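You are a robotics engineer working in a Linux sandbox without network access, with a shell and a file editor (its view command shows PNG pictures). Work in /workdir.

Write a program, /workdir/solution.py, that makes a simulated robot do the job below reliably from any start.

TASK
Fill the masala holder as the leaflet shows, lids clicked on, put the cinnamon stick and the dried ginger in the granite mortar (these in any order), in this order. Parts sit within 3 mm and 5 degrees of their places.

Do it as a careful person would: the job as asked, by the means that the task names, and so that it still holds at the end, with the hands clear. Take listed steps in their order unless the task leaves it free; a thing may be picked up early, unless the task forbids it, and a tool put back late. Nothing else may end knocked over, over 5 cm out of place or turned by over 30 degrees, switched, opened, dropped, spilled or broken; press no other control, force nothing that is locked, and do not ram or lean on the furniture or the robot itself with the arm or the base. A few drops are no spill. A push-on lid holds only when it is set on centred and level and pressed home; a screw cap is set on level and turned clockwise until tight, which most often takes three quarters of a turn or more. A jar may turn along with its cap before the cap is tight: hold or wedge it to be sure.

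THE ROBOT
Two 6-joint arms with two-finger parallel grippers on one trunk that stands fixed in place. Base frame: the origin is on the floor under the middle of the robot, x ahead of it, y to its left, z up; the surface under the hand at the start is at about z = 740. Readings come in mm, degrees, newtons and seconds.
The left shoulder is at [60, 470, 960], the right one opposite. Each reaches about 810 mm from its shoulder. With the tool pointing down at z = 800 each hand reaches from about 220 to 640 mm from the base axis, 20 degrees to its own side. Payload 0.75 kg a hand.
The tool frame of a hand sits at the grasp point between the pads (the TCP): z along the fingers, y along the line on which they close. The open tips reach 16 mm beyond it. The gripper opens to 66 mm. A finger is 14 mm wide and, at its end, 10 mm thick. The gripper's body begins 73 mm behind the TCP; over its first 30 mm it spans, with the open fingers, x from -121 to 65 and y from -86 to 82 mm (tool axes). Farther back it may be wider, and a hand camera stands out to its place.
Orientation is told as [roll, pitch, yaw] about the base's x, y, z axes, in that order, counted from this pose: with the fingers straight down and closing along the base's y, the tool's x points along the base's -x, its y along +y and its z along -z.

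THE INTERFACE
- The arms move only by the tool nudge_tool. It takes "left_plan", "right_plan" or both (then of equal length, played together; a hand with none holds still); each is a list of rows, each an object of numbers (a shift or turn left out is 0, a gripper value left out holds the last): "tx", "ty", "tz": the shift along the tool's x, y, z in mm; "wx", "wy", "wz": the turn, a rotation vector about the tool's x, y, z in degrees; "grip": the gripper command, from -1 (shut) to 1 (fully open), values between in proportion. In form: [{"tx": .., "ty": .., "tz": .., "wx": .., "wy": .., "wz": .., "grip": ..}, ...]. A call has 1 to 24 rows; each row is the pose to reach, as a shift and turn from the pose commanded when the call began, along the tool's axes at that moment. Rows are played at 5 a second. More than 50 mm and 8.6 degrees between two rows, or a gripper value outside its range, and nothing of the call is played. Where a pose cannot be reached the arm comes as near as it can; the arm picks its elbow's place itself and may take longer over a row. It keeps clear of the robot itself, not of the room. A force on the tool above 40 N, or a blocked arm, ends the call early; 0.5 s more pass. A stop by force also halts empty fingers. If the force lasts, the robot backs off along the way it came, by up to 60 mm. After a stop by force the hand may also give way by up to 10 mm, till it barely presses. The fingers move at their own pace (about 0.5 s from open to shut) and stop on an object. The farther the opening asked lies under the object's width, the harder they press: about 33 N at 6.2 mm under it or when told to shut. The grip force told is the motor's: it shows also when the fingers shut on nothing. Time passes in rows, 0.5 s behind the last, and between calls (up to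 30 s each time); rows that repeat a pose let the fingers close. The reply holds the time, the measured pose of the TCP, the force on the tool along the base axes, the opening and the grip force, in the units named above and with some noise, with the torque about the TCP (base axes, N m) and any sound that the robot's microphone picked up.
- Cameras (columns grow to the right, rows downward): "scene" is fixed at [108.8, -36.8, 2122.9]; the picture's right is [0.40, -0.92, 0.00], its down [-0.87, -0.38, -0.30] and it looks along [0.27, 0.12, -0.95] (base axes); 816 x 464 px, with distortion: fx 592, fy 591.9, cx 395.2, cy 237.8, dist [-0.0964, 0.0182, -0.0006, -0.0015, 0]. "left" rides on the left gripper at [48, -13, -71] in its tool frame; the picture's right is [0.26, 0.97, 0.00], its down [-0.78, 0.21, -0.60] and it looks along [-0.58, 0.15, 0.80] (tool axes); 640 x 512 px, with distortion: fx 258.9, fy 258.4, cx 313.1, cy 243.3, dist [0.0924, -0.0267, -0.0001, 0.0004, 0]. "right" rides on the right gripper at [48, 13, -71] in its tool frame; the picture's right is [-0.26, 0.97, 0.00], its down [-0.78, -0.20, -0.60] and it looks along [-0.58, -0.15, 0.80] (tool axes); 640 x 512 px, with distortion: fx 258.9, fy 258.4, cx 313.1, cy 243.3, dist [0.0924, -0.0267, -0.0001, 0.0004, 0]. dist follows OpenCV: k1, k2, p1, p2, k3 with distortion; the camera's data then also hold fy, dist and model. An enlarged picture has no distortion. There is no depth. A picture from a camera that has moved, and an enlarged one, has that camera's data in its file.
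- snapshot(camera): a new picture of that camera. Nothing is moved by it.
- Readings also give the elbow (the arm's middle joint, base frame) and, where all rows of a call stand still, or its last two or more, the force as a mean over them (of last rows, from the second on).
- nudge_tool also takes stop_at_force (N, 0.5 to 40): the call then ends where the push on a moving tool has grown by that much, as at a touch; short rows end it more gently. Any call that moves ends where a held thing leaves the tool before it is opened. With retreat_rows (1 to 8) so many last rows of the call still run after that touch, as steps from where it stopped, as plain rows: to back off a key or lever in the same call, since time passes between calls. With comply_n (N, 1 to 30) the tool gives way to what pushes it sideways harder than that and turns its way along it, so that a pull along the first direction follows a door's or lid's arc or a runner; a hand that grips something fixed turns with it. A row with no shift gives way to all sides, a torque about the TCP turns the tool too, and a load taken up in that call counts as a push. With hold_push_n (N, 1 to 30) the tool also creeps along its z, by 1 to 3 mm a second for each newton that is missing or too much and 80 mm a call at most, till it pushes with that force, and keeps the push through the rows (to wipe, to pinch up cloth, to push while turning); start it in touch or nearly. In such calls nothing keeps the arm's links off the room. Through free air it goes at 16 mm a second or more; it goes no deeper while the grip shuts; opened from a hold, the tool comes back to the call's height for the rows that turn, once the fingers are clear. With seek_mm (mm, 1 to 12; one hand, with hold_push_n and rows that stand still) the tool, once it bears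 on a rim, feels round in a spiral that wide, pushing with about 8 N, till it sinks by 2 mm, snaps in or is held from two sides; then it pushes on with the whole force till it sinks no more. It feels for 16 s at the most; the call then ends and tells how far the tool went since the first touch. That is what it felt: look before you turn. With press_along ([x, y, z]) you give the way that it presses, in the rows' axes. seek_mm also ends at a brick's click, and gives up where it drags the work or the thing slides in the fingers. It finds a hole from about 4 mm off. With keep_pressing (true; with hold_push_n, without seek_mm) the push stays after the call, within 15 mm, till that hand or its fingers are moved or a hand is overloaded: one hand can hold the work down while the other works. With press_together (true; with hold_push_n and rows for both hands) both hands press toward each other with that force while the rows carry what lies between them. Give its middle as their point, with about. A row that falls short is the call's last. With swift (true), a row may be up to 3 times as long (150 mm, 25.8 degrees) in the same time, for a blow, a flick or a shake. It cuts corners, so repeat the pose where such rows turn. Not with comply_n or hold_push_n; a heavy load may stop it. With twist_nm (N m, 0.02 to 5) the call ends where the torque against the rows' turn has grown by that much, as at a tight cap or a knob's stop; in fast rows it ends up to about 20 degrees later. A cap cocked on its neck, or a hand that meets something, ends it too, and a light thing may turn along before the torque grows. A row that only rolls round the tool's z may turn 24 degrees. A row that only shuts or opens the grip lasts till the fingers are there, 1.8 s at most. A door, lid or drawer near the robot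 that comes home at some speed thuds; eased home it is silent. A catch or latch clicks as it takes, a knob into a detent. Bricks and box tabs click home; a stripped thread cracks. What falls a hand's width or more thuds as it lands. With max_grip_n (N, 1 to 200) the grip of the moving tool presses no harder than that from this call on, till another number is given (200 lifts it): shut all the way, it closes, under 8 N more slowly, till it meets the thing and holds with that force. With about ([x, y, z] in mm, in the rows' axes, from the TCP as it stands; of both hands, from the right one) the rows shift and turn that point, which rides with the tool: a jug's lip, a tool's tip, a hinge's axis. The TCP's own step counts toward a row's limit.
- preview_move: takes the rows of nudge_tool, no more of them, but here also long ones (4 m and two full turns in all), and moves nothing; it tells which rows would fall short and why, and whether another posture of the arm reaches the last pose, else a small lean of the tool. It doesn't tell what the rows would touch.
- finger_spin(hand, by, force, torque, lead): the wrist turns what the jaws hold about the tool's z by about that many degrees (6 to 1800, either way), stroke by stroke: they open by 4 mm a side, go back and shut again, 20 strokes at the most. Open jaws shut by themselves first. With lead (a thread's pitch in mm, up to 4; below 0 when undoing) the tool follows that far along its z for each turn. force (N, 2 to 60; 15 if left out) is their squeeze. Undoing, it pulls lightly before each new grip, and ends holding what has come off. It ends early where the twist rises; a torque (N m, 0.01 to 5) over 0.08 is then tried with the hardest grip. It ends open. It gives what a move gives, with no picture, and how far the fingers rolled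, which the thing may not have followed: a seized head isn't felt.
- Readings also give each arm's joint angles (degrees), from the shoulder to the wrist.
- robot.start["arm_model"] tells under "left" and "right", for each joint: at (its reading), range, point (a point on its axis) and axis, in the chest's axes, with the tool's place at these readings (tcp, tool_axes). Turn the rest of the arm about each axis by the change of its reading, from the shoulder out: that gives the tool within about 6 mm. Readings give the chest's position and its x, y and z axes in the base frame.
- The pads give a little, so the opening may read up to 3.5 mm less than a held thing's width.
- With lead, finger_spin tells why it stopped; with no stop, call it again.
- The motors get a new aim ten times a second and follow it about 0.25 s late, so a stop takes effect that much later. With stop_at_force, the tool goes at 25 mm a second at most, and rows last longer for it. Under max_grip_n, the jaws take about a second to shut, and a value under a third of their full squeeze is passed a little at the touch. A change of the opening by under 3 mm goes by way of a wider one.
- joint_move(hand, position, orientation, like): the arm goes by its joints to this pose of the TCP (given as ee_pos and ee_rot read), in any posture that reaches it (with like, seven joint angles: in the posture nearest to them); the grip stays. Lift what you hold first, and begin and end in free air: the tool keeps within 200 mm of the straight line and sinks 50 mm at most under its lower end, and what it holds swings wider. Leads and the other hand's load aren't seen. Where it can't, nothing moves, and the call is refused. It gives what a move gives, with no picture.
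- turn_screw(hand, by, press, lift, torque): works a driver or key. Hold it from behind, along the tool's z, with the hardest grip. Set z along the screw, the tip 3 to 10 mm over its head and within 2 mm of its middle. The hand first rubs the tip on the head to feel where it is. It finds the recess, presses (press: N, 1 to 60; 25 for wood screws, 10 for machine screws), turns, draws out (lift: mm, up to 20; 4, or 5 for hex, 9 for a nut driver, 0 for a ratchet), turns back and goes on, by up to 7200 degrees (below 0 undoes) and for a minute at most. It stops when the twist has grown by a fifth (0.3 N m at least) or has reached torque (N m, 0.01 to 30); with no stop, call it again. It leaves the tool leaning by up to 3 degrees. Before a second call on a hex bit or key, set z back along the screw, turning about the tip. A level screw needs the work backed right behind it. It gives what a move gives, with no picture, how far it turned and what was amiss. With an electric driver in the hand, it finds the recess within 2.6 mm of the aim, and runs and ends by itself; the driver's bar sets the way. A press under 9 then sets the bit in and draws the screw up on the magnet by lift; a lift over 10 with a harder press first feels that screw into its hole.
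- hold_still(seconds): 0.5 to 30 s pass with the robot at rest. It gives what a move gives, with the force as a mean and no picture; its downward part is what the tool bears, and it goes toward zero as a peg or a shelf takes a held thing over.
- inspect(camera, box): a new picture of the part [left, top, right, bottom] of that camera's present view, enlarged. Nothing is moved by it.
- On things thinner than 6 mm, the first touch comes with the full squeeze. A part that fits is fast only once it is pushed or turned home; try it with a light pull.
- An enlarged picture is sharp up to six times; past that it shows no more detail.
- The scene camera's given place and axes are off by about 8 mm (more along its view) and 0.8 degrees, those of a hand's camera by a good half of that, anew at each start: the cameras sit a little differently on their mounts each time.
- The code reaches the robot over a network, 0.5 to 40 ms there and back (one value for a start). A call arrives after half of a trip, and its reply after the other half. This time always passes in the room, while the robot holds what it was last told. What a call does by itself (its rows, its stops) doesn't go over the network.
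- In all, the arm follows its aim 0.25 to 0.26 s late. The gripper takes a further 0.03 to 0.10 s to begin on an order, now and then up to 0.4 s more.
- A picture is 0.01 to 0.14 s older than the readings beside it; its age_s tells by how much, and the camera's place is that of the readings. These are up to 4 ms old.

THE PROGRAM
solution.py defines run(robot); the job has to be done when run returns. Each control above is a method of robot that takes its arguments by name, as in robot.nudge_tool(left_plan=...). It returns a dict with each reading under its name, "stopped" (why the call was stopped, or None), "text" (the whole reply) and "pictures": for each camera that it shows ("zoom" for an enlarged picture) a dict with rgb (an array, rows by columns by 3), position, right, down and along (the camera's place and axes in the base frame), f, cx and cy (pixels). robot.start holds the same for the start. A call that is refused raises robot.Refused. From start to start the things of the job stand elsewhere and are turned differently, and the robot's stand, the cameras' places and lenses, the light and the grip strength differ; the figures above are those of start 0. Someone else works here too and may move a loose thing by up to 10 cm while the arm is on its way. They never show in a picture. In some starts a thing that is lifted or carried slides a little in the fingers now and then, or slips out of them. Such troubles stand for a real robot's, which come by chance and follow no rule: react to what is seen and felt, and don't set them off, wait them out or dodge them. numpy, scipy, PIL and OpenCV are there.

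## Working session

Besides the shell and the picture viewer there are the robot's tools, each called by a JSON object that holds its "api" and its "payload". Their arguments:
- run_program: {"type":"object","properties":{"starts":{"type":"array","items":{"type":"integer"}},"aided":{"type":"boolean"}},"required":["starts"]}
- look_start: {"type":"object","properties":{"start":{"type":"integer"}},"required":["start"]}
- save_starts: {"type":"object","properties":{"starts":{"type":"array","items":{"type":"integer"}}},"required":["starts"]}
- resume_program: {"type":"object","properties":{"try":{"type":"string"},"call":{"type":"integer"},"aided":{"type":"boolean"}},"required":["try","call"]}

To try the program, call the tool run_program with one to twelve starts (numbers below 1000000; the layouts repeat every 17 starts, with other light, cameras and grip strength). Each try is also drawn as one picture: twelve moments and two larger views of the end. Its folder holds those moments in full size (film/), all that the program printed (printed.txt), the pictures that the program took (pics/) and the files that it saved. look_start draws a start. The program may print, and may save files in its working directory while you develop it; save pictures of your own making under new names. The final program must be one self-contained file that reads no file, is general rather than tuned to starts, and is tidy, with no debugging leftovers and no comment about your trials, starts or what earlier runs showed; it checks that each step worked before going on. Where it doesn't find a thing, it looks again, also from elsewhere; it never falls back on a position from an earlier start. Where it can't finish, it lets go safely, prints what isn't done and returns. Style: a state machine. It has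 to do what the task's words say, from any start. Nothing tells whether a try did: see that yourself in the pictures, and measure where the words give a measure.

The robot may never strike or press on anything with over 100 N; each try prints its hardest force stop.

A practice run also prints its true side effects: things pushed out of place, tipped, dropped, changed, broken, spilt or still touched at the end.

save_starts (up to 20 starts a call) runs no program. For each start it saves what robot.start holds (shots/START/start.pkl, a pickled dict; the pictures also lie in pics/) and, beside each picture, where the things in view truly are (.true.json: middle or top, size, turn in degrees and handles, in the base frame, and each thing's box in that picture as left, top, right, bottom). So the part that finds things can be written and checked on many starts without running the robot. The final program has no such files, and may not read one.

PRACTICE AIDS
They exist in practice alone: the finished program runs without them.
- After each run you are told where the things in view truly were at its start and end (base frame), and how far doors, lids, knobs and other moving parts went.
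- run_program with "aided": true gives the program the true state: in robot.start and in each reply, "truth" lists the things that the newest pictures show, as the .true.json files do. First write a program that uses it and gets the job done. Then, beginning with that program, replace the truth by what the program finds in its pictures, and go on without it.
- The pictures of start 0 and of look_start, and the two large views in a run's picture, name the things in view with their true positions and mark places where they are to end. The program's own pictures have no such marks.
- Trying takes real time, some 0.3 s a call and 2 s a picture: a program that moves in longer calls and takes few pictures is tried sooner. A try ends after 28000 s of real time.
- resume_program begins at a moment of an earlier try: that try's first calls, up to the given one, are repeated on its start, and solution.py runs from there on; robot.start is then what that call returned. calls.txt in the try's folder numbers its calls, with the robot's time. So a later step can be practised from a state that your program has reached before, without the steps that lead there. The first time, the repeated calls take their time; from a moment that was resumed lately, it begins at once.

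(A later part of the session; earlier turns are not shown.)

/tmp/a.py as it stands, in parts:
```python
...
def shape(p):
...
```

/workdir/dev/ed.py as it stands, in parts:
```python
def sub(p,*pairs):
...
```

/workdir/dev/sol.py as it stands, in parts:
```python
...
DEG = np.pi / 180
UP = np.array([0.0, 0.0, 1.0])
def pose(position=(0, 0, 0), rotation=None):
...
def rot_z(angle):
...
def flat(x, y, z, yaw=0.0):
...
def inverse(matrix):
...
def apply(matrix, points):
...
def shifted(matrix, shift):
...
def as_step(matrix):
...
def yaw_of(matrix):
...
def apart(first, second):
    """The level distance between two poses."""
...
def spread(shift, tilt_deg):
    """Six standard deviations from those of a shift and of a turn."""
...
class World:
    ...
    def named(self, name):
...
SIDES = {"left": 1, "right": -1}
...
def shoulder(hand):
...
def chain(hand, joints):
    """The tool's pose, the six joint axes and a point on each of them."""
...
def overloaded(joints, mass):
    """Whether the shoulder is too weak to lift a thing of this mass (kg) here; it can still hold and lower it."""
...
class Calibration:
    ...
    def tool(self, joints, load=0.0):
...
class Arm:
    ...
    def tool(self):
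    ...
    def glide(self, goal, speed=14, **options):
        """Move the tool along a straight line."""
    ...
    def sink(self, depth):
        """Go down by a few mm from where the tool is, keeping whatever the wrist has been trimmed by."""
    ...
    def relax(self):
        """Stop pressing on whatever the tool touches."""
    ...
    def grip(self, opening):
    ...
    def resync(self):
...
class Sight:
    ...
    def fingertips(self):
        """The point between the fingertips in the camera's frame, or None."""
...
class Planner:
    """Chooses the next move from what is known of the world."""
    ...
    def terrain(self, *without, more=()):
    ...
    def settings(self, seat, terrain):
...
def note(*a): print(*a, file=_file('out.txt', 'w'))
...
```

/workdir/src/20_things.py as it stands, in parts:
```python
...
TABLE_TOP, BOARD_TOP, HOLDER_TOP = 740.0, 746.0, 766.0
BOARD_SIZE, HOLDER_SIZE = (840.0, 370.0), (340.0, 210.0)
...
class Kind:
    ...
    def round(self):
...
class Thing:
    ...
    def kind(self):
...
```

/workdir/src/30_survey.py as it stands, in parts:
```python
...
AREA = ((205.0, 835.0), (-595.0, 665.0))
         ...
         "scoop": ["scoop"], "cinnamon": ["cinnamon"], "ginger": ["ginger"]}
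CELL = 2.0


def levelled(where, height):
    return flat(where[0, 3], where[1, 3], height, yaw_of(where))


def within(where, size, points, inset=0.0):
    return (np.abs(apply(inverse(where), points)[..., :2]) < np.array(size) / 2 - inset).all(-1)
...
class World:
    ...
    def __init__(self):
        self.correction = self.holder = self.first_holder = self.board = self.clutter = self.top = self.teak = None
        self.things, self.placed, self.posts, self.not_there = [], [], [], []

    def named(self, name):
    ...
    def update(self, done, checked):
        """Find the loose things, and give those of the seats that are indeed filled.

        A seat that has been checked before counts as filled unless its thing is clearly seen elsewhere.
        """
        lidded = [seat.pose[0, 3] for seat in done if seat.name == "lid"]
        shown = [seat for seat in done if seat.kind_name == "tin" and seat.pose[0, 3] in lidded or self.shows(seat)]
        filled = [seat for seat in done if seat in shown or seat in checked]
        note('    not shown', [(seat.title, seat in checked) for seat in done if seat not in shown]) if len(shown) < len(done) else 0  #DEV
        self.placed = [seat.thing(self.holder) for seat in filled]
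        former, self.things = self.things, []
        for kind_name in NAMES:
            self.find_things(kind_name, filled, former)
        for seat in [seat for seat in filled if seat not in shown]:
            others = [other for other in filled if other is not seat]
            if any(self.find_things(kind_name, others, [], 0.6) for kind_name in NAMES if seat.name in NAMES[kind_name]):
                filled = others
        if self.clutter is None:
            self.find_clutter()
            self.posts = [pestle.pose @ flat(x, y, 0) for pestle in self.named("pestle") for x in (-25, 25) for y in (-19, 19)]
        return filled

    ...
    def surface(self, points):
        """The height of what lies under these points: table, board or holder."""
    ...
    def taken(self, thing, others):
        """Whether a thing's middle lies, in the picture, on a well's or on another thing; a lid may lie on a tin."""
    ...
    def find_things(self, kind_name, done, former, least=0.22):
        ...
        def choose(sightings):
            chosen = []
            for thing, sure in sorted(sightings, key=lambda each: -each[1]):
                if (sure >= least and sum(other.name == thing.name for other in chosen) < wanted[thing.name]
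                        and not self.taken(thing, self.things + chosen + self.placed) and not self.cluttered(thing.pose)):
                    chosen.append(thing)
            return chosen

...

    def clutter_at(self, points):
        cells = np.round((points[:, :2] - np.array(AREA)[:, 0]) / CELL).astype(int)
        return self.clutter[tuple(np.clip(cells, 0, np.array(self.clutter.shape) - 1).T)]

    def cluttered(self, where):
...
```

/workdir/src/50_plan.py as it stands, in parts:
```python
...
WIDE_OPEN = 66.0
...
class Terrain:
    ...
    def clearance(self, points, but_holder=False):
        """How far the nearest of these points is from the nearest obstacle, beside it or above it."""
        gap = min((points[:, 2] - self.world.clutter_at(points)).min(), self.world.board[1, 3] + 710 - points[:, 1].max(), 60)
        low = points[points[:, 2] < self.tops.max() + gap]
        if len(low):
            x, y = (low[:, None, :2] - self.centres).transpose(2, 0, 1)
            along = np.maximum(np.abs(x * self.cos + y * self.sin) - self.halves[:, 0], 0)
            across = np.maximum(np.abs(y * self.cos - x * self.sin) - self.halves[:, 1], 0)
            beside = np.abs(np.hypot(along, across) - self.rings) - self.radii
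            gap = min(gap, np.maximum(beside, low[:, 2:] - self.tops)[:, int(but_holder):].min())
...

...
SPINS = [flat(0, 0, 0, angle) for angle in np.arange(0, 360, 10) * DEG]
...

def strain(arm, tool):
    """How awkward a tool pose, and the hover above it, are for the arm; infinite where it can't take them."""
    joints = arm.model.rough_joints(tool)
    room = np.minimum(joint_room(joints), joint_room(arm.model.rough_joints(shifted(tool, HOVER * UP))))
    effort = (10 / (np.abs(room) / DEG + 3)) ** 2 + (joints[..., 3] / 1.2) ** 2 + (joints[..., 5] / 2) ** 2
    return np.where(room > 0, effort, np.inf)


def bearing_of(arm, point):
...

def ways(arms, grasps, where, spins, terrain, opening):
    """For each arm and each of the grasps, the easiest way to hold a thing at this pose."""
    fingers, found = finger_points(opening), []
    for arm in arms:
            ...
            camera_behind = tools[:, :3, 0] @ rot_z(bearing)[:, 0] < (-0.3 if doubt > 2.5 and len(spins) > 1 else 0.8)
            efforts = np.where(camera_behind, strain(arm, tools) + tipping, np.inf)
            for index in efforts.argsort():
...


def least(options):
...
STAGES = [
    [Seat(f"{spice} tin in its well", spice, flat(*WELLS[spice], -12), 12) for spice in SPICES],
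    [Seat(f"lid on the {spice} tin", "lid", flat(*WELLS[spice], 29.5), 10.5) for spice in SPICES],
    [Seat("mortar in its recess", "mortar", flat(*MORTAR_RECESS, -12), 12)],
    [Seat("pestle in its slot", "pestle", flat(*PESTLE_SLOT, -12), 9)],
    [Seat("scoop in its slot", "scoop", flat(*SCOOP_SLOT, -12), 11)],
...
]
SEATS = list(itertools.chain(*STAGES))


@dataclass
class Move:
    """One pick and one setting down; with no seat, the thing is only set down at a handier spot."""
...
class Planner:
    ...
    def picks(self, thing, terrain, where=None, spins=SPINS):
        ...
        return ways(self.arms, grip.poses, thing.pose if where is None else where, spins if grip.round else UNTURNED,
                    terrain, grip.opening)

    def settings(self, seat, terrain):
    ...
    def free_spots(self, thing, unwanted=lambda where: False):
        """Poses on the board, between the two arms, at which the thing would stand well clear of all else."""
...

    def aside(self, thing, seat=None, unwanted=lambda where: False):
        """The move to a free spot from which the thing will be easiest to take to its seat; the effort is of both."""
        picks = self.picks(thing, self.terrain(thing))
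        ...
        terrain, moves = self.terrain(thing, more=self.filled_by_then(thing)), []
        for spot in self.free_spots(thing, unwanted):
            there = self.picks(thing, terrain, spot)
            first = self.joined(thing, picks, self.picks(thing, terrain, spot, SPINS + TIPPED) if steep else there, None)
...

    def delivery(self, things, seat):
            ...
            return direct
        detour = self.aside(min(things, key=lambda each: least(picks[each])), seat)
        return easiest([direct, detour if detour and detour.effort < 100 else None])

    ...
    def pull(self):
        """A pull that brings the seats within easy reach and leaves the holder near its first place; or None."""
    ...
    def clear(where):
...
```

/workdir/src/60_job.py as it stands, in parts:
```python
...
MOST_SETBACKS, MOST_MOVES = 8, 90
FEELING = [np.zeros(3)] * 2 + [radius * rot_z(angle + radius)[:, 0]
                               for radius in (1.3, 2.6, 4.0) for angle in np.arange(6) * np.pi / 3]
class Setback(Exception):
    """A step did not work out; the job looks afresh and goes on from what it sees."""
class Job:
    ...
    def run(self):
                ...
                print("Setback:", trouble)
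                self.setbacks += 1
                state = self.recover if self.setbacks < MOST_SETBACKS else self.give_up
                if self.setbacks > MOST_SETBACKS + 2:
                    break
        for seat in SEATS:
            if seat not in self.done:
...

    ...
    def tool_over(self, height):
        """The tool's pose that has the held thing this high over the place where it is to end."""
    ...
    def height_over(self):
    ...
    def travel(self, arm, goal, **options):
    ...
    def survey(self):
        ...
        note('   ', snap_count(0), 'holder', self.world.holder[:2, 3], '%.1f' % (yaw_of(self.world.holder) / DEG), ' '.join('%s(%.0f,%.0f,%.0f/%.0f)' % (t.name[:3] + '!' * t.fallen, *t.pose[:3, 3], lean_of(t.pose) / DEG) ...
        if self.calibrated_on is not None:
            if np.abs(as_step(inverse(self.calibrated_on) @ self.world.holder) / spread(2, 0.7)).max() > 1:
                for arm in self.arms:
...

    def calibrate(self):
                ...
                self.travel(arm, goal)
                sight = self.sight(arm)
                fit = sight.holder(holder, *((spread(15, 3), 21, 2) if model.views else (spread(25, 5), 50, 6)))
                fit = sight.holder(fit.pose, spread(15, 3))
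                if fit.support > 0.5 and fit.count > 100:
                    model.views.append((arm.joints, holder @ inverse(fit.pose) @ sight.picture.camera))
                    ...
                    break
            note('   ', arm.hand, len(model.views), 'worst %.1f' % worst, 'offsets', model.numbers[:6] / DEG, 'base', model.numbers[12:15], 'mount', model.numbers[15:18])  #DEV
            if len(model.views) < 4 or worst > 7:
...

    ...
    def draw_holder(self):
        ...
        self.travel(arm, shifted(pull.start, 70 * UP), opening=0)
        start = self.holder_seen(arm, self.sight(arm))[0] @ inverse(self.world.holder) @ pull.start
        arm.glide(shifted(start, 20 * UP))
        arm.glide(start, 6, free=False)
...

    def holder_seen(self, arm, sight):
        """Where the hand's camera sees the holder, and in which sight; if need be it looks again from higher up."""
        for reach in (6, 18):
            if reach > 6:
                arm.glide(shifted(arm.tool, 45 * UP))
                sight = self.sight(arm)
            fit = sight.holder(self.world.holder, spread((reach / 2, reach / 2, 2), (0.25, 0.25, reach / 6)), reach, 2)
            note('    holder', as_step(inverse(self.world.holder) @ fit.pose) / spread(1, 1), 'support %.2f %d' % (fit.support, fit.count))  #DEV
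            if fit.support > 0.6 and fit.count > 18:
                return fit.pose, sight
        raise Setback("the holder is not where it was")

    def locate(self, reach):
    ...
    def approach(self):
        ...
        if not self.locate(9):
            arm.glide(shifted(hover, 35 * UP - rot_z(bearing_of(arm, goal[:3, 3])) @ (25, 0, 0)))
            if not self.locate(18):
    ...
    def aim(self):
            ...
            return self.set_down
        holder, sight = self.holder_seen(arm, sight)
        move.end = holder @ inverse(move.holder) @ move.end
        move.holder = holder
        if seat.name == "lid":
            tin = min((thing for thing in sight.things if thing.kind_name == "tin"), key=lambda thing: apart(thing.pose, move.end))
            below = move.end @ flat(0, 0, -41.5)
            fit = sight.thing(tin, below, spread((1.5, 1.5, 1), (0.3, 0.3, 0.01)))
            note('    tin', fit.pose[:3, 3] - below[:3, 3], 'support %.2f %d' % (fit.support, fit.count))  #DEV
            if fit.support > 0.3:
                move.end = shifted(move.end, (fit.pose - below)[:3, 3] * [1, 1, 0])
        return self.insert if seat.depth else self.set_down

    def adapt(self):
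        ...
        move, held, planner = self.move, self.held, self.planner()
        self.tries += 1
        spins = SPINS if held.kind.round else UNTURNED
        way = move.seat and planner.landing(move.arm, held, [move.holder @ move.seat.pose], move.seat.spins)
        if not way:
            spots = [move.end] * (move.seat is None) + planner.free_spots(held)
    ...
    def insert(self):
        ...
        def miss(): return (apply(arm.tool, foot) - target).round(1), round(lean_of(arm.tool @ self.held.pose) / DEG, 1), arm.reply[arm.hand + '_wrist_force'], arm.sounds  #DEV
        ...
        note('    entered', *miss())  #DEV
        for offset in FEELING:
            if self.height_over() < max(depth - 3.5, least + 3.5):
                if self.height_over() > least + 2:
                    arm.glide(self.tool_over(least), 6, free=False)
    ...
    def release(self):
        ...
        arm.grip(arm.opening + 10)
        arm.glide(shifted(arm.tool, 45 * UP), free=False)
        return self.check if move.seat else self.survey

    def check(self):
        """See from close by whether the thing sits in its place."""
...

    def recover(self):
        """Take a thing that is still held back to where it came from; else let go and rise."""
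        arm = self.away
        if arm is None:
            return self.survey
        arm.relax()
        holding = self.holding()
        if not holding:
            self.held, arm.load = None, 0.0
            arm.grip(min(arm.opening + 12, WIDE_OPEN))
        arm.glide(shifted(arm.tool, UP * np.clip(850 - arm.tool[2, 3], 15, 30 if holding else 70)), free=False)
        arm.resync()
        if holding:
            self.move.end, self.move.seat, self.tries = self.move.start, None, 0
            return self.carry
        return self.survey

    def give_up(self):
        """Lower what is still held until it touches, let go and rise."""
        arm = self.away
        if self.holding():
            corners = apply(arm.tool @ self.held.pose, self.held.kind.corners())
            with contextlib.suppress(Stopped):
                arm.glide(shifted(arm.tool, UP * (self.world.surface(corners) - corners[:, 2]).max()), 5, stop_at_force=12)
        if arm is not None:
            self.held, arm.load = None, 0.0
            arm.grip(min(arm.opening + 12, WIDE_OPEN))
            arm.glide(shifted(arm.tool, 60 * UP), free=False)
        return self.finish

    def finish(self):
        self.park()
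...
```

```bash
cd /workdir && cat src/10_picture.py; cat dev/t_plan.py; cat dev/build.py; cat dev/devtools.py
```

```text
# ---------------------------------------------------------------- pictures and outline fitting

BINS = 12
ANY_WEIGHTS = np.array([0.35, 1, 1], np.float32)


class Picture:
    """A picture with its lens, its camera's pose and maps of its edges."""

    def __init__(self, rgb, focal, centre, camera, distortion=None):
        self.rgb, self.camera = rgb, camera
        self.focal, self.centre = np.asarray(focal, float), np.asarray(centre, float)
        self.distortion = np.zeros(5) if distortion is None else np.asarray(distortion, float)
        self.smooth = cv2.GaussianBlur(rgb.astype(np.float32), (0, 0), 0.7)
        self.maps = {}

    @classmethod
    def of(cls, data):
        left, _, right = np.linalg.svd(np.stack([data["right"], data["down"], data["along"]], 1))
        return cls(data["rgb"], (data["f"], data.get("fy") or data["f"]), (data["cx"], data["cy"]),
                   pose(data["position"], left @ right), data.get("dist"))

    def halved(self):
        rgb = cv2.resize(self.rgb, None, fx=0.5, fy=0.5, interpolation=cv2.INTER_AREA)
        return Picture(rgb, self.focal / 2, self.centre / 2 - 0.25, self.camera, self.distortion)

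    def pixels(self, points):
        """Project points that are given in the camera's frame."""
        depth = np.maximum(points[..., 2], 1e-3)
        x, y = points[..., 0] / depth, points[..., 1] / depth
        k1, k2, p1, p2, _ = self.distortion
        r2 = np.minimum(x * x + y * y, 2.8)
        gain = 1 + k1 * r2 + k2 * r2 * r2
        bent = [x * gain + 2 * p1 * x * y + p2 * (r2 + 2 * x * x), y * gain + p1 * (r2 + 2 * y * y) + 2 * p2 * x * y]
        return np.stack(bent, -1) * self.focal + self.centre

    def project(self, points):
        return self.pixels(apply(inverse(self.camera), points))

    def ground(self, pixel, height):
        """The point at this height that an undistorted pixel shows."""
        ray = self.camera[:3, :3] @ np.r_[(np.asarray(pixel) - self.centre) / self.focal, 1]
        return self.camera[:3, 3] + ray * (height - self.camera[2, 3]) / ray[2]

    def inside(self, pixels, margin=4):
        return ((pixels > margin) & (pixels < np.array(self.rgb.shape[1::-1]) - 1 - margin)).all(-1)

    def sample(self, pixels):
        table = np.atleast_2d(pixels.reshape(-1, pixels.shape[-2], 2)).astype(np.float32)
        found = cv2.remap(self.smooth, table, None, cv2.INTER_LINEAR, borderMode=cv2.BORDER_REPLICATE)
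        return found.reshape(*pixels.shape[:-1], 3)

    def edge_maps(self, shrink):
        """For each direction, how clearly an edge of that direction runs through each cell (0..255)."""
        if shrink not in self.maps:
            rows, columns = self.rgb.shape[0] // shrink, self.rgb.shape[1] // shrink
            small = cv2.resize(self.smooth[:rows * shrink, :columns * shrink], (columns, rows), interpolation=cv2.INTER_AREA)
            tones = tone(small) * ANY_WEIGHTS
            dx, dy = (cv2.Sobel(tones, cv2.CV_32F, *order, scale=0.25) for order in ((1, 0), (0, 1)))
            xx, yy, xy = (cv2.transform(a * b, np.ones((1, 3))) for a, b in ((dx, dx), (dy, dy), (dx, dy)))
            total = xx + yy + 1e-9
            strength = total / (total + 0.09 ** 2)
            maps = []
            for angle in np.arange(BINS) * 2 * np.pi / BINS:
                match = ((xx - yy) * np.float32(np.cos(angle)) + xy * np.float32(2 * np.sin(angle))) / total
                maps.append((255 * strength * np.clip(3 * match - 1.8, 0, 1)).astype(np.uint8))
            self.maps[shrink] = np.stack(maps)
        return self.maps[shrink]


def tone(rgb):
    """Log brightness and two log colour ratios: a change of light moves only the first."""
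    red, green, blue = np.moveaxis(np.log(np.asarray(rgb, np.float32) + 12), -1, 0)
    return np.stack([(red + green + blue) / 3, 2 * (red - green), 2 * (green - blue)], -1)


@dataclass
class Outline:
    """Points on a thing's edges, the direction across each edge, and the change of tone along that."""
    points: np.ndarray
    along: np.ndarray
    across: np.ndarray
    change: np.ndarray

    def __add__(self, other):
        return joined([self, other])

    def __getitem__(self, chosen):
        return Outline(*(part[chosen] for part in vars(self).values()))

    def moved(self, matrix):
        back = matrix[:3, :3].T
        return Outline(apply(matrix, self.points), self.along @ back, self.across @ back, self.change)


def joined(outlines):
    return Outline(*(np.concatenate(parts) for parts in zip(*(vars(outline).values() for outline in outlines))))


ANY_CHANGE, DARKER, GREYER = (0, 0, 0), (-1, 0, 0), (0, -0.45, -0.9)


def make_outline(points, along, across, change):
    return Outline(points, *(unit(np.asarray(part, float)) + 0 * points for part in (along, across, change)))


def circle(centre, radius, change=ANY_CHANGE, spacing=3.0):
    angles = np.linspace(0, 2 * np.pi, int(2 * np.pi * radius / spacing), endpoint=False)
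    out = np.stack([np.cos(angles), np.sin(angles), 0 * angles], 1)
    return make_outline(np.asarray(centre) + radius * out, np.cross(UP, out), -out, change)


def line(first, last, across, change=ANY_CHANGE, spacing=3.0):
    first, last = np.asarray(first, float), np.asarray(last, float)
    count = max(1, round(np.linalg.norm(last - first) / spacing))
    parts = (np.arange(count)[:, None] + 0.5) / count
    return make_outline(first + parts * (last - first), last - first, across, change)


def rectangle(centre, length, width, change=ANY_CHANGE, spacing=3.0, corner=1.0):
    sides = []
    for out, half, half_side in (((1, 0, 0), length / 2, width / 2), ((0, 1, 0), width / 2, length / 2)):
        for sign in (1, -1):
            middle, side = centre + sign * half * np.array(out), np.cross(UP, out) * (half_side - corner)
            sides.append(line(middle - side, middle + side, -sign * np.array(out), change, spacing))
    return joined(sides)


def draw(picture, outline):
    """Pixels and pixel normals of an outline that is given in the camera's frame."""
    pixels = picture.pixels(outline.points)
    tangent = picture.pixels(outline.points + 0.2 * outline.along) - pixels
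    normals = unit(tangent[:, ::-1] * [-1, 1])
    inward = picture.pixels(outline.points + 0.2 * outline.across) - pixels
    return pixels, normals * np.where((normals * inward).sum(1) < 0, -1, 1)[:, None]


def direction_bins(normals):
    return np.round(np.arctan2(normals[:, 1], normals[:, 0]) / np.pi * BINS).astype(int) % BINS


def edge_scores(picture, outline, shifts, shrink):
    """How well an outline (camera frame) lies on edges after each of these shifts (0..1)."""
    maps = picture.edge_maps(shrink)
    bins = direction_bins(draw(picture, outline)[1])
    cells = np.floor((picture.pixels(outline.points + shifts[:, None]) + 0.5) / shrink).astype(int)
    cells = np.clip(cells, 0, np.array(maps.shape[:0:-1]) - 1)
    return maps[bins, cells[..., 1], cells[..., 0]].mean(1) / 255


def nearest_edges(picture, pixels, normals, change, reach):
    """The offset along each normal to the best edge within reach, and whether there is one."""
    offsets = np.arange(-reach - 2, reach + 3.0)
    path = pixels[:, None] + offsets[None, :, None] * normals[:, None]
    aside = 1.4 * normals[:, None, ::-1] * [-1, 1]
    profile = picture.sample(np.stack([path - aside, path, path + aside])).mean(0)
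    tones, brightness = tone(profile), profile.mean(-1) + 12
    tones[..., 0] = brightness / brightness.mean(1, keepdims=True)
    slope = tones[:, 2:] - tones[:, :-2]
    height = np.where(change.any(1)[:, None], (slope * change[:, None]).sum(-1), np.linalg.norm(slope * ANY_WEIGHTS, axis=-1))
    middle = height[:, 1:-1]
    contrast = np.maximum(middle, 0) * (middle >= height[:, 2:]) * (middle > height[:, :-2])
    contrast *= np.minimum(1, brightness[:, 2:-2] / 110)
    best = (contrast / (contrast + 0.15) * np.exp(-0.5 * (offsets[2:-2] / reach) ** 2)).argmax(1)
    rows = np.arange(len(best))
    before, top, after = (height[rows, best + k] for k in range(3))
    fine = np.clip(0.5 * (before - after) / (before - 2 * top + after - 1e-9), -0.5, 0.5)
    return best - reach + fine, contrast[rows, best]


@dataclass
class Fit:
    """Of an outline's visible points, count lie on an edge; support is their share, strength weighs it by contrast.

    weakest is the share among the edges of the direction that fits worst: a straight edge alone gives none.
    """
    pose: np.ndarray
    visible: int = 0
    count: int = 0
    support: float = 0.0
    strength: float = 0.0
    weakest: float = 0.0


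def fit_outline(picture, outline_at, guess, frame, sigma, start=None, reaches=(6, 4, 3, 2, 2)):
    """Lay a thing's outline on the picture's edges.

    outline_at(pose) gives the visible outline in the world. The thing moves from the guess by a
    step along and about the frame's axes, which is expected to be as large as sigma.
    """
    to_camera = inverse(picture.camera) @ frame
    from_frame = inverse(frame) @ guess
    six = np.zeros(6) if start is None else np.array(start, float)
    prior = np.diag(1 / np.asarray(sigma) ** 2)
    for index, reach in enumerate(reaches):
        if index % 3 == 0:
            local = outline_at(frame @ step(six) @ from_frame).moved(inverse(frame @ step(six)))
        seen = local.moved(to_camera @ step(six))
        visible = picture.inside(picture.pixels(seen.points)) & (seen.points[:, 2] > 15)
        if visible.sum() < 8:
            return Fit(guess)
        seen, drawn_at = seen[visible], six
        pixels, normals = draw(picture, seen)
        offsets, contrast = nearest_edges(picture, pixels, normals, seen.change, reach)
        clear = np.clip(contrast / 0.04 - 0.5, 0, 1)
        nudged = picture.pixels(seen.points + 0.01 * to_camera[:3, :3].T[:, None])
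        by_shift = ((nudged - pixels) * normals).sum(-1).T / 0.01
        slopes = np.c_[by_shift, np.cross(local.points[visible] @ turn(six[3:]).T, by_shift)]
        for _ in range(4):
            miss = offsets - slopes @ (six - drawn_at)
            weights = clear / (1 + (miss / (0.4 * reach)) ** 2) ** 2
            information = slopes.T @ (slopes * weights[:, None])
            six = six + np.linalg.solve(information + prior, slopes.T @ (weights * miss) - prior @ six)
    on_edge = clear * (np.abs(miss) < 1.2)
    shares = np.linalg.solve(normals.T @ normals + 1e-6 * np.eye(2), normals.T @ (normals * on_edge[:, None]))
    return Fit(frame @ step(six) @ from_frame, len(on_edge), int(on_edge.sum()), on_edge.mean(),
               (on_edge * contrast / (contrast + 0.15)).mean(), np.linalg.eigvals(shares).real.min())


def search_outline(picture, outline_at, guess, frame, sigma, ranges, shrink=2, tries=3):
    """Try a grid of steps (one range for each of the six), then fit from the best few of them."""
    shifts = np.array(list(itertools.product(*ranges[:3])), float)
    to_camera = inverse(picture.camera)
    from_frame = inverse(frame) @ guess
    steps, scores = [], []
    for swing in itertools.product(*ranges[3:]):
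        outline = outline_at(frame @ pose(rotation=turn(swing)) @ from_frame).moved(to_camera)
        outline = outline[picture.inside(picture.pixels(outline.points))]
        if len(outline.points) >= 8:
            outline = outline[::1 + len(outline.points) // 110]
            scores.append(edge_scores(picture, outline, shifts @ (to_camera @ frame)[:3, :3].T, shrink))
            steps.append(np.c_[shifts, np.tile(swing, (len(shifts), 1))])
    best = Fit(guess)
    if steps:
        steps = np.vstack(steps)
        scores = np.concatenate(scores) - 0.004 * ((steps / sigma) ** 2).sum(1)
        for _ in range(tries):
            start = steps[scores.argmax()]
            fit = fit_outline(picture, outline_at, guess, frame, sigma, start, (2 * shrink, shrink + 1, 3, 2, 2))
            best = max(best, fit, key=lambda each: each.strength)
            scores[np.linalg.norm((steps - start) / spread(3.5, 7), axis=1) < 1] = -1
    return best

from tops import *
import time,sys,os,copy
class FakeArm:
    def __init__(s,h): s.hand=h; s.model=Calibration(h,np.eye(4)); s.side=SIDES[h]
if os.path.exists('/tmp/worlds.pkl'): W=pickle.load(open('/tmp/worlds.pkl','rb'))
else:
    W={}
    for s in range(17):
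        top,T=top_of(s); w=World(); w.take_in(top); w.update([],set()); w.top=None; W[s]=w
    pickle.dump(W,open('/tmp/worlds.pkl','wb'))
arms=[FakeArm(h) for h in SIDES]
def simulate(w):
    w.first_holder=w.holder; done=[]; out=[]
    for _ in range(40):
        P=Planner(arms,w,done)
        if not P.due: break
        pull=P.pull() if not done else None
        m=P.room_for(pull) if pull else P.next_move()
        if pull and not m:
            out.append('PULL %s %s -> %s awk %.0f>%.0f'%(pull.arm.hand,(pull.end-pull.start)[:2,3].round(),(as_step(inverse(w.holder)@pull.holder)/spread(1,1))[[0,1,5]].round(),P.awkwardness(w.holder),P.awkwardness(pull.holder))); w.holder=pull.holder; continue
        if m is None:
            out.append('NONE:'+','.join(x.name+' %.1f'%least(P.settings(x,P.terrain())) for x in P.due)+str([(t.pose[:3,3].round().tolist(),float(least(P.picks(t,P.terrain(t))))) for t in w.things if t.name in [x.name for x in P.due]])); done+=P.due; w.things=[t for t in w.things if t.name not in [x.name for x in P.due]]; continue
        tilt=np.arcsin(-m.grasp[2,0])/DEG
        out.append('%s%s %s%.0f/%.0f'%('' if m.seat else '>',m.thing.name[:3],m.arm.hand[0].upper(),tilt,m.effort))
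        m.thing.pose=m.end if m.seat else levelled(m.end,746)
        if m.seat: done.append(m.seat); w.things.remove(m.thing)
    return out
if __name__=='__main__':
  for s in map(int,sys.argv[1:]):
    t0=time.time(); out=simulate(copy.deepcopy(W[s]))
    print(s,'%.0fs'%(time.time()-t0),'|'.join(out),flush=True)
"""build.py [extra.py] -> dev/sol.py (with dev lines); with an argument also writes solution.py; 'final' strips the dev lines"""
import glob,sys,os
src=''.join(open(f).read() for f in sorted(glob.glob('/workdir/src/*.py')))
dev=open('/workdir/dev/devtools.py').read()
tmp='/workdir/dev/sol.%d'%os.getpid()
with open(tmp,'w') as f: f.write(src+dev)
os.replace(tmp,'/workdir/dev/sol.py')
if __name__=='__main__':
    if sys.argv[1]=='final':
        out=''.join(l for l in src.splitlines(True) if not l.rstrip().endswith('#DEV'))
    elif sys.argv[1]=='dev': out=src+dev
    else: out=src+dev+open(sys.argv[1]).read()
    compile(out,'solution.py','exec'); open('/workdir/solution.py','w').write(out); print(len(out.splitlines()),'lines')


import pickle as _pickle, time as _time, traceback as _traceback
np.set_printoptions(precision=2, suppress=True, linewidth=200)
_FILES = {}
def _file(name, mode):
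    if name not in _FILES: _FILES[name] = open(name, mode, buffering=0 if 'b' in mode else 1)
    return _FILES[name]
def note(*a): print(*a, file=_file('out.txt', 'w'))
def keep(**k): _pickle.dump(k, _file('log.pkl', 'wb'))
def trace(arm, part, opening):
    keep(what='move', hand=arm.hand, rows=len(part), command=backward(arm.hand, part[-1]), joints=arm.joints, load=arm.load, opening=opening,
         reply={k: v for k, v in arm.reply.items() if k not in ('pictures', 'truth')})
def read_log(path):
    out = []
    with open(path + '/log.pkl', 'rb') as f:
        while True:
            try: out.append(_pickle.load(f))
            except EOFError: return out
_COUNT = [0]
def snap_count(n=1):
    _COUNT[0] += n; return _COUNT[0]
SPY = False
```

```bash
cd /workdir && cat dev/o.sh dev/ed.py; grep -n "feel\|trimmed\|entered" runs/017_start41/out.txt | cut -c1-150 | head -60; grep -c "feel" runs/017_*/out.txt
```

```text
#!/bin/bash
# o.sh run t0 t1 [width]
awk -v a=${2:-0} -v b=${3:-99999} '/^ *[0-9]+\.[0-9] [a-z_]+$/ {t=$1; if ($2=="approach"||$2=="recover"||$2=="search"||$2=="draw_holder"||$2=="press_from_above") if (t>=a&&t<=b) print; next} t>=a&&t<=b {print}' runs/$1/out.txt | cut -c1-${4:-170} | sed 's/  */ /g'
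def sub(p,*pairs):
    p='/workdir/src/'+p if '/' not in p else p
    s=open(p).read()
    for a,b in pairs:
        assert s.count(a)==1,(p,s.count(a),a)
        s=s.replace(a,b)
    open(p,'w').write(s)
25:    trimmed [-0.9 -0.8 17.1] 0.9 [-2.1, -2.0, 0.6] []
26:    entered [ 0.4  1.3 11.3] 0.5 [-3.8, -3.8, 6.0] []
27:    feel [0. 0.] [ 0.6  1.5 11.3] 0.6 [-2.2, -1.8, 5.2] []
28:    feel [0. 0.] [ 0.4  1.2 11.2] 0.6 [1.3, 0.7, 7.7] []
29:    feel [0.35 1.25] [ 0.4  1.2 11.2] 0.6 [1.3, 0.7, 7.7] []
30:    feel [-0.91  0.93] [-1.3 -0.8 11.1] 1.5 [-0.4, -0.7, 8.1] []
31:    feel [-1.26 -0.33] [-0.9 -0.3 10.9] 1.3 [1.3, 0.6, 9.5] []
32:    feel [-0.35 -1.25] [-0.2  0.1 11. ] 0.8 [1.6, 1.1, 10.7] []
33:    feel [ 0.91 -0.93] [-0.2 -0.2 11.3] 1.2 [-0.6, 1.6, 9.1] []
34:    feel [1.26 0.33] [ 0.4 -0.2 11.5] 1.5 [-2.8, -0.8, 5.2] []
35:    feel [-2.23  1.34] [-0.  -0.3 11.1] 0.9 [0.7, 0.4, 5.1] []
36:    feel [-2.27 -1.26] [-1.6 -1.3 10.7] 1.8 [2.0, 0.6, 10.9] []
37:    feel [-0.05 -2.6 ] [-2.  -2.1 10.8] 1.7 [-1.8, -1.2, 6.9] []
38:    feel [ 2.23 -1.34] [ 1.2 -1.8 11.2] 1.5 [0.2, -0.4, 7.7] []
39:    feel [2.27 1.26] [ 2.6  0.2 11.5] 0.7 [-2.8, -3.0, 5.7] []
40:    feel [0.05 2.6 ] [ 1.2  1.8 11.1] 1.1 [1.0, -1.7, 5.7] []
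41:    feel [-2.61 -3.03] [-3.2 -1.3 10.8] 2.2 [2.2, 1.6, 10.4] []
42:    feel [ 1.31 -3.78] [-2.9 -1.4 11.2] 1.7 [-1.5, 1.1, 9.9] []
43:    feel [ 3.93 -0.75] [ 4.6 -2.3 11. ] 2.8 [-1.2, 0.3, 4.9] []
44:    feel [2.61 3.03] [ 5.6  0.4 10.2] 0.6 [0.0, -1.0, 2.0] []
45:    feel [-1.31  3.78] [ 3.6  1.  10. ] 1.8 [3.5, -0.4, 4.4] []
46:    feel [-3.93  0.75] [-7.2  0.8  4.9] 5.2 [3.5, 1.1, 1.3] []
66:    trimmed [ 0.2 -0.6 14.6] 1.1 [-1.1, 0.1, 0.8] []
67:    entered [0.6 0.3 5.2] 1.2 [-0.9, 0.3, 2.2] []
104:    trimmed [ 0.5  0.8 20.8] 0.5 [2.1, 0.7, -1.7] []
105:    entered [ 0.8 -0.4  4.8] 0.6 [0.5, 0.2, 0.4] []
runs/017_start3/out.txt:5
runs/017_start30/out.txt:6
runs/017_start34/out.txt:0
runs/017_start36/out.txt:4
runs/017_start39/out.txt:0
runs/017_start40/out.txt:6
runs/017_start41/out.txt:20
runs/017_start46/out.txt:4
```

```bash
cd /workdir && cat > /tmp/e3.py <<'EOF'
from ed import sub
# ---- survey
sub('30_survey.py',
("""        self.correction = self.holder = self.first_holder = self.board = self.clutter = self.top = self.teak = None
        self.things, self.placed, self.posts, self.not_there = [], [], [], []
""","""        self.correction = self.holder = self.first_holder = self.board = self.top = self.teak = self.posts = None
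        self.clutter = self.deep_in_clutter = np.zeros(GRID.shape[:2])
        self.things, self.placed, self.not_there = [], [], []
"""),
("""CELL = 2.0
""","""CELL = 2.0
GRID = np.stack(np.broadcast_arrays(np.arange(*AREA[0], CELL)[:, None], np.arange(*AREA[1], CELL), TABLE_TOP), -1)


def cells_of(points):
    cells = np.round((points[..., :2] - GRID[0, 0, :2]) / CELL).astype(int)
    return tuple(np.clip(cells, 0, np.array(GRID.shape[:2]) - 1).T)
"""),
("""        if self.clutter is None:
            self.find_clutter()
            self.posts =""","""        self.find_clutter()
        if self.posts is None:
            self.posts ="""),
("""                        and not self.taken(thing, self.things + chosen + self.placed) and not self.cluttered(thing.pose)):
""","""                        and not self.taken(thing, self.things + chosen + self.placed)
                        and not self.deep_in_clutter[cells_of(thing.pose[:3, 3])]):
"""))
s=open('/workdir/src/30_survey.py').read()
i=s.index("    def clutter_at(self, points):")
s=s[:i]+'''    def silhouettes(self):
        """The cells of the table that the loose things cover in the top view."""
        eye, covered = self.top.camera[:3, 3], np.zeros(GRID.shape[:2], np.uint8)
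        for thing in self.things:
            rays = apply(thing.pose, thing.kind.corners()) - eye
            rows, columns = cells_of(eye + rays * (TABLE_TOP - eye[2]) / rays[:, 2:])
            cv2.fillConvexPoly(covered, cv2.convexHull(np.c_[columns, rows].astype(np.int32)), 1)
        return ndimage.distance_transform_edt(covered == 0) * CELL < 9

    def find_clutter(self):
        """Whatever stands behind the board, such as the leaflet, is taken to rise steeply from its foot."""
        tones, covered = self.tones(GRID) - self.teak, self.silhouettes()
        behind = apply(inverse(self.board), GRID)[..., 1] > BOARD_SIZE[1] / 2 + 20
        odd = (tones[..., 1] < -0.35) | (np.abs(tones[..., 2]) > 0.45)
        odd &= behind & ~within(self.holder, HOLDER_SIZE, GRID, -12) & ~covered
        odd = ndimage.binary_opening(np.pad(odd, 20, "edge"), iterations=2)
        odd = ndimage.binary_fill_holes(ndimage.binary_closing(np.pad(odd, 20, "edge"), iterations=12))[20:-20, 20:-20]
        depth = ndimage.distance_transform_edt(odd)[20:-20, 20:-20] * CELL
        self.deep_in_clutter = depth > 30
        self.clutter = np.where((depth > 0) & ~covered | self.deep_in_clutter, TABLE_TOP + np.minimum(15 + 3 * depth, 270), 0)
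'''
open('/workdir/src/30_survey.py','w').write(s)

# ---- planner
sub('50_plan.py',
("self.world.clutter_at(points)).min()","self.world.clutter[cells_of(points)]).min()"),
('''def strain(arm, tool):
    """How awkward a tool pose, and the hover above it, are for the arm; infinite where it can't take them."""
''','''def strain(arm, tool, mass=0.0):
    """How awkward a tool pose, and the hover above it, are for the arm; infinite where it can't lift this mass from there."""
'''),
("""    return np.where(room > 0, effort, np.inf)
""","""    for mishap in arm.mishaps:
        near = np.linalg.norm(tool[..., :3, 3] - mishap[:3, 3], axis=-1) < 40
        effort += 4 * (near & ((tool[..., :3, :3] * mishap[:3, :3]).sum((-1, -2)) > 1 + 2 * np.cos(12 * DEG)))
    return np.where((room > 0) & ~overloaded(joints, mass), effort, np.inf)
"""),
('''def ways(arms, grasps, where, spins, terrain, opening):
    """For each arm and each of the grasps, the easiest way to hold a thing at this pose."""
''','''def ways(arms, grasps, where, spins, terrain, opening, mass=0.0):
    """For each arm and each of the grasps, the easiest way to hold a thing at this pose, or to lift it if it has a mass."""
'''),
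("strain(arm, tools) + tipping","strain(arm, tools, mass) + tipping"),
("""                    terrain, grip.opening)
""","""                    terrain, grip.opening, thing.kind.mass)
"""),
('''    def aside(self, thing, seat=None, unwanted=lambda where: False):
''','''    def aside(self, thing, seat=None, unwanted=lambda where: False, more_spots=()):
'''),
("        for spot in self.free_spots(thing, unwanted):\n            there","        for spot in (*self.free_spots(thing, unwanted), *more_spots):\n            there"),
("""        detour = self.aside(min(things, key=lambda each: least(picks[each])), seat)
""","""        stopovers = [self.world.holder @ where for where in MORTAR_STOPOVERS if seat.name == "mortar"]
        detour = self.aside(min(things, key=lambda each: least(picks[each])), seat, more_spots=stopovers)
"""),
("""SEATS = list(itertools.chain(*STAGES))
""","""SEATS = list(itertools.chain(*STAGES))

# Places on the holder's top at which one arm can leave the mortar for the other.
MORTAR_STOPOVERS = [flat(x, -30, 0) for x in (-10, 20, 50)]
"""))

# ---- job
sub('60_job.py',
("""                self.setbacks += 1
                state = self.recover if self.setbacks < MOST_SETBACKS else self.give_up
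                if self.setbacks > MOST_SETBACKS + 2:
                    break
""","""                self.setbacks += 1
                state = self.recover if self.setbacks < MOST_SETBACKS + 4 else None
"""),
("""        if self.calibrated_on is not None:
            if np.abs""","""        self.move = None
        if self.setbacks >= MOST_SETBACKS:
            return self.finish
        if self.calibrated_on is not None:
            if np.abs"""),
("""                sight = self.sight(arm)
                fit = sight.holder(holder, *(""","""                sight = self.sight(arm)
                if model.fingertips is None:
                    model.fingertips = sight.fingertips()
                fit = sight.holder(holder, *("""),
("'base', model.numbers[12:15], 'mount', model.numbers[15:18])","'base', model.numbers[12:18] / spread(1, 1), 'mount', model.numbers[18:] / spread(1, 1))"),
("""        start = self.holder_seen(arm, self.sight(arm))[0] @ inverse(self.world.holder) @ pull.start
""","""        holder = self.holder_seen(self.sight(arm), 12)
        if holder is None:
            raise Setback("the holder is not where it was")
        start = holder @ inverse(self.world.holder) @ pull.start
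"""),
('''    def holder_seen(self, arm, sight):
        """Where the hand's camera sees the holder, and in which sight; if need be it looks again from higher up."""
        for reach in (6, 18):
            if reach > 6:
                arm.glide(shifted(arm.tool, 45 * UP))
                sight = self.sight(arm)
            fit = sight.holder(self.world.holder, spread((reach / 2, reach / 2, 2), (0.25, 0.25, reach / 6)), reach, 2)
            note('    holder', as_step(inverse(self.world.holder) @ fit.pose) / spread(1, 1), 'support %.2f %d' % (fit.support, fit.count))  #DEV
            if fit.support > 0.6 and fit.count > 18:
                return fit.pose, sight
        raise Setback("the holder is not where it was")
''','''    def holder_seen(self, sight, reach):
        """Where the hand's camera sees the holder, within this reach of where the survey saw it; or None."""
        fit = sight.holder(self.world.holder, spread((reach / 2, reach / 2, 2), (0.25, 0.25, reach / 6)), reach, 2)
        note('    holder', as_step(inverse(self.world.holder) @ fit.pose) / spread(1, 1), 'support %.2f %d' % (fit.support, fit.count))  #DEV
        return fit.pose if fit.support > 0.6 and fit.count > 8 + reach else None

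    def follow_seat(self, sight, reach):
        """Take the place where the held thing is to end from a picture of the holder or, for a lid, of its tin."""
        move, holder = self.move, self.holder_seen(sight, reach)
        found = holder is not None
        if found:
            move.end, move.holder = holder @ inverse(move.holder) @ move.end, holder
        if move.seat.name == "lid":
            tin = min((thing for thing in sight.things if thing.kind_name == "tin"), key=lambda thing: apart(thing.pose, move.end))
            below = move.end @ flat(0, 0, -41.5)
            fit = sight.thing(tin, below, spread((1.5, 1.5, 1) if found else (3, 3, 1), (0.3, 0.3, 0.01)), 0 if found else 4.5)
            note('    tin', fit.pose[:3, 3] - below[:3, 3], 'support %.2f %d' % (fit.support, fit.count))  #DEV
            if fit.support > (0.3 if found else 0.5):
                move.end, found = shifted(move.end, (fit.pose - below)[:3, 3] * [1, 1, 0]), True
        return found
'''),
("""        holder, sight = self.holder_seen(arm, sight)
        move.end = holder @ inverse(move.holder) @ move.end
        move.holder = holder
        if seat.name == "lid":
            tin = min((thing for thing in sight.things if thing.kind_name == "tin"), key=lambda thing: apart(thing.pose, move.end))
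            below = move.end @ flat(0, 0, -41.5)
            fit = sight.thing(tin, below, spread((1.5, 1.5, 1), (0.3, 0.3, 0.01)))
            note('    tin', fit.pose[:3, 3] - below[:3, 3], 'support %.2f %d' % (fit.support, fit.count))  #DEV
            if fit.support > 0.3:
                move.end = shifted(move.end, (fit.pose - below)[:3, 3] * [1, 1, 0])
        return self.insert if seat.depth else self.set_down
""",'''        if not self.follow_seat(sight, 6):
            return self.look_again
        return self.insert if seat.depth else self.set_down

    def look_again(self):
        """Look for the seat more widely and from farther back."""
        move = self.move
        arm, over = move.arm, move.arm.tool
        if not arm.pinned:
            self.travel(arm, drawn_back(arm, over, 25, 45))
        if not self.follow_seat(self.sight(arm), 18):
            raise Setback("the holder is not where it was")
        self.travel(arm, self.tool_over(28 + move.seat.depth))
        return self.insert if move.seat.depth else self.set_down
'''),
("arm.glide(shifted(hover, 35 * UP - rot_z(bearing_of(arm, goal[:3, 3])) @ (25, 0, 0)))","arm.glide(drawn_back(arm, hover, 35, 25))"),
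("""        for offset in FEELING:
            if self.height_over() < max(depth - 3.5, least + 3.5):
""","""        heights = []
        for offset in FEELING:
            heights.append(self.height_over())
            if heights[-1] < np.median(heights) - 0.9:
                arm.sink(5)
                heights.clear()
                note('    caught', *miss())  #DEV
            if self.height_over() < max(depth - 3.5, least + 3.5):
"""),
("""        self.tries += 1
        if self.tries > 2:
            raise Setback(f"the {self.held.title} does not go in")
""","""        self.tries += 1
        if self.tries > 2 or arm.pinned:
            raise Setback(f"the {self.held.title} does not go in")
"""),
("""        arm.glide(shifted(arm.tool, 45 * UP), free=False)
        return self.check if move.seat else self.survey
""","""        arm.glide(shifted(arm.tool, 45 * UP), free=False)
        arm.resync()
        return self.check if move.seat else self.survey
"""),
("""        self.tries += 1
        spins = SPINS if held""","""        self.tries += 1
        if move.arm.pinned:
            return self.put_down
        spins = SPINS if held"""),
)
s=open('/workdir/src/60_job.py').read()
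i=s.index("    def recover(self):"); j=s.index("    def finish(self):")
s=s[:i]+'''    def recover(self):
        """Take a thing that is still held back to where it came from, or else put it down; with an empty hand, rise."""
        arm, move = self.away, self.move
        if arm is None:
            return self.survey
        arm.relax()
        holding = self.holding()
        if holding and (arm.pinned or move.end is move.start or self.setbacks > MOST_SETBACKS):
            return self.put_down
        if isinstance(move, Move):
            arm.mishaps.append((move.start if self.held is None else move.end) @ move.grasp)
            move.end, move.seat, self.tries = move.start, None, 0
        if not holding:
            self.held, arm.load = None, 0.0
            arm.grip(min(arm.opening + 12, WIDE_OPEN))
        arm.glide(shifted(arm.tool, UP * np.clip(850 - arm.tool[2, 3], 15, 30 if holding else 70)), free=False)
        arm.resync()
        return self.carry if holding else self.survey

    def put_down(self):
        """Lower the held thing on to whatever is under it."""
        arm = self.move.arm
        corners = apply(arm.tool @ self.held.pose, self.held.kind.corners())
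        with contextlib.suppress(Stopped):
            arm.glide(shifted(arm.tool, UP * min((self.world.surface(corners) - corners[:, 2]).max() - 1, 0)), 5, free=False)
        self.move.seat = None
        return self.release

'''+s[j:]
open('/workdir/src/60_job.py','w').write(s)
sub('50_plan.py',('''@dataclass
class Way:''','''def drawn_back(arm, tool, up, back):
    """A tool pose raised and drawn toward the arm's shoulder."""
    return shifted(tool, rot_z(bearing_of(arm, tool[:3, 3])) @ (-back, 0, up))


@dataclass
class Way:'''))
EOF
./py /tmp/e3.py && sed -i 's/s.side=SIDES\[h\]/s.side=SIDES[h]; s.mishaps=[]/' dev/t_plan.py && rm -f /tmp/worlds.pkl && python dev/build.py dev && cat dev/tops.py | head -30 && time ./py dev/t_plan.py 13
```

```text
2289 lines
import build
from data import *
from sol import *
np.set_printoptions(precision=2,suppress=True,linewidth=170)
def true_fix(cam,H,T):
    """world correction that puts the fitted holder on the true one"""
    t=T[0]; return flat(t['centre'][0],t['centre'][1],766,t['yaw']*DEG)@inverse(H)
TOPS=pickle.load(open('/tmp/tops.pkl','rb'))
def top_of(s):
    rgb,f,c,cam,H,T=TOPS[s]; return Picture(rgb,f,c,true_fix(cam,H,T)@cam),T
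def rectify(pic,F,w,h,k,rgb=None):
    xs=np.arange(-w,w,1/k); ys=-np.arange(-h,h,1/k); X=np.stack(np.broadcast_arrays(xs[None,:],ys[:,None],0.),-1)
    uv=pic.project(apply(F,X)).astype(np.float32); return cv2.remap(pic.rgb,uv[...,0],uv[...,1],cv2.INTER_CUBIC)
def ticks(im,w,h,k,d=10):
    for x in range(-(w//d)*d,w+1,d):
        for y in range(-(h//d)*d,h+1,d): cv2.circle(im,(int((x+w)*k),int((y+h)*k)),2 if x==0 or y==0 else 1,(0,0,255),-1)
    return im
from exp_base import pose as rpose
KIND={'tin':'tin','lid':'lid','mortar':'mortar','pestle':'pestle','scoop':'scoop','cinnamon':'cinnamon','ginger':'ginger'}
def kind_of(name):
    for k in ('lid','mortar','pestle','scoop','cinnamon','ginger','tin'):
        if k in name: return k
def true_pose(t):
    k=kind_of(t['name']); c=np.array(t['centre'],float)
    if k in('tin','lid','mortar','scoop'): c[2]-=t['size'][2]/2
    return flat(*c,t['yaw']*DEG)
def overlay(pic,outline,w=110,k=2,col=(0,255,0),c=None):
    uv=pic.project(outline.points); c=np.round(uv.mean(0) if c is None else c).astype(int)
    P=np.pad(pic.rgb,((400,400),(400,400),(0,0))); c=np.clip(c,-250,np.array(pic.rgb.shape[1::-1])+250)
    im=cv2.resize(P[c[1]+400-w:c[1]+400+w,c[0]+400-w:c[0]+400+w],None,fx=k,fy=k,interpolation=cv2.INTER_CUBIC)
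13 16s tea L45/9|pep L30/5|car L16/1|clo L8/1|lid L24/3|lid L39/7|lid L16/2|lid L30/5|NONE:mortar 0.2[([460.0, -232.0, 746.0], 0.08723905045047695)]|pes R24/5|sco R16/5|cin L0/2|gin L0/3
real	3m4.800s
user	1m44.312s
sys	1m15.778s
```

```bash
cd /workdir && cat > /tmp/t13.py <<'EOF'
from t_plan import *
w=copy.deepcopy(W[13]); w.first_holder=w.holder
done=STAGES[0]+STAGES[1]; w.things=[t for t in w.things if t.kind_name not in('tin','lid')]
P=Planner(arms,w,done); m=w.named('mortar')[0]; seat=STAGES[2][0]
print('holder',w.holder[:2,3],yaw_of(w.holder)/DEG, 'recess',(w.holder@seat.pose)[:3,3])
S=P.settings(seat,P.terrain(m)); n=len(S)//2
print('settings',np.array([x.effort for x in S]).reshape(2,-1))
pk=P.picks(m,P.terrain(m)); print('picks',np.array([x.effort for x in pk]).reshape(2,-1))
for where in [w.holder@x for x in MORTAR_STOPOVERS]+P.free_spots(m):
    th=P.picks(m,P.terrain(m),where)
    print(where[:3,3].round(),[round(np.linalg.norm((where[:3,3]-shoulder(h))[:2])) for h in SIDES],np.array([x.effort for x in th]).reshape(2,-1).min(1))
EOF
./py /tmp/t13.py
```

```text
holder [506.97  79.16] -96.01331658610945 recess [470.13 168.51 754.  ]
settings [[0.17 0.17 0.14 0.14 0.2  0.2  0.49 0.49 0.95 0.97 1.3  1.35 1.52 1.64 1.66 1.83 1.82 2.03 1.97 2.23]
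 [ inf  inf  inf  inf  inf  inf  inf  inf  inf  inf  inf  inf  inf  inf  inf  inf  inf  inf  inf  inf]]
picks [[ inf  inf  inf  inf  inf  inf  inf  inf  inf  inf  inf  inf  inf  inf  inf  inf  inf  inf  inf  inf]
 [0.09 0.11 0.11 0.13 0.24 0.27 0.76 0.75 1.25 1.17 1.53 1.45 1.7  1.63 1.91 1.82 2.07 1.99 2.22 2.16]]
[478.  92. 766.] [564, 701] [0.21  inf]
[475.  62. 766.] [582, 675] [0.45  inf]
[472.  33. 766.] [601, 650] [1.32  inf]
[ 443. -157.  746.] [735, 495] [inf 0.1]
[347. 278. 746.] [345, 802] [0.12  inf]
[ 443. -216.  746.] [786, 460] [ inf 0.09]
[347. 338. 746.] [316, 857] [0.14  inf]
[ 444. -276.  746.] [839, 430] [ inf 0.08]
[403. 318. 746.] [375, 860] [0.1 inf]
[347. 397. 746.] [296, 913] [0.16  inf]
[460. 319. 746.] [427, 884] [0.08  inf]
[ 500. -276.  746.] [866, 481] [ inf 0.11]
[403. 378. 746.] [355, 915] [0.11  inf]
[384. 437. 746.] [326, 963] [0.14  inf]
[516. 319. 746.] [480, 911] [0.1 inf]
```

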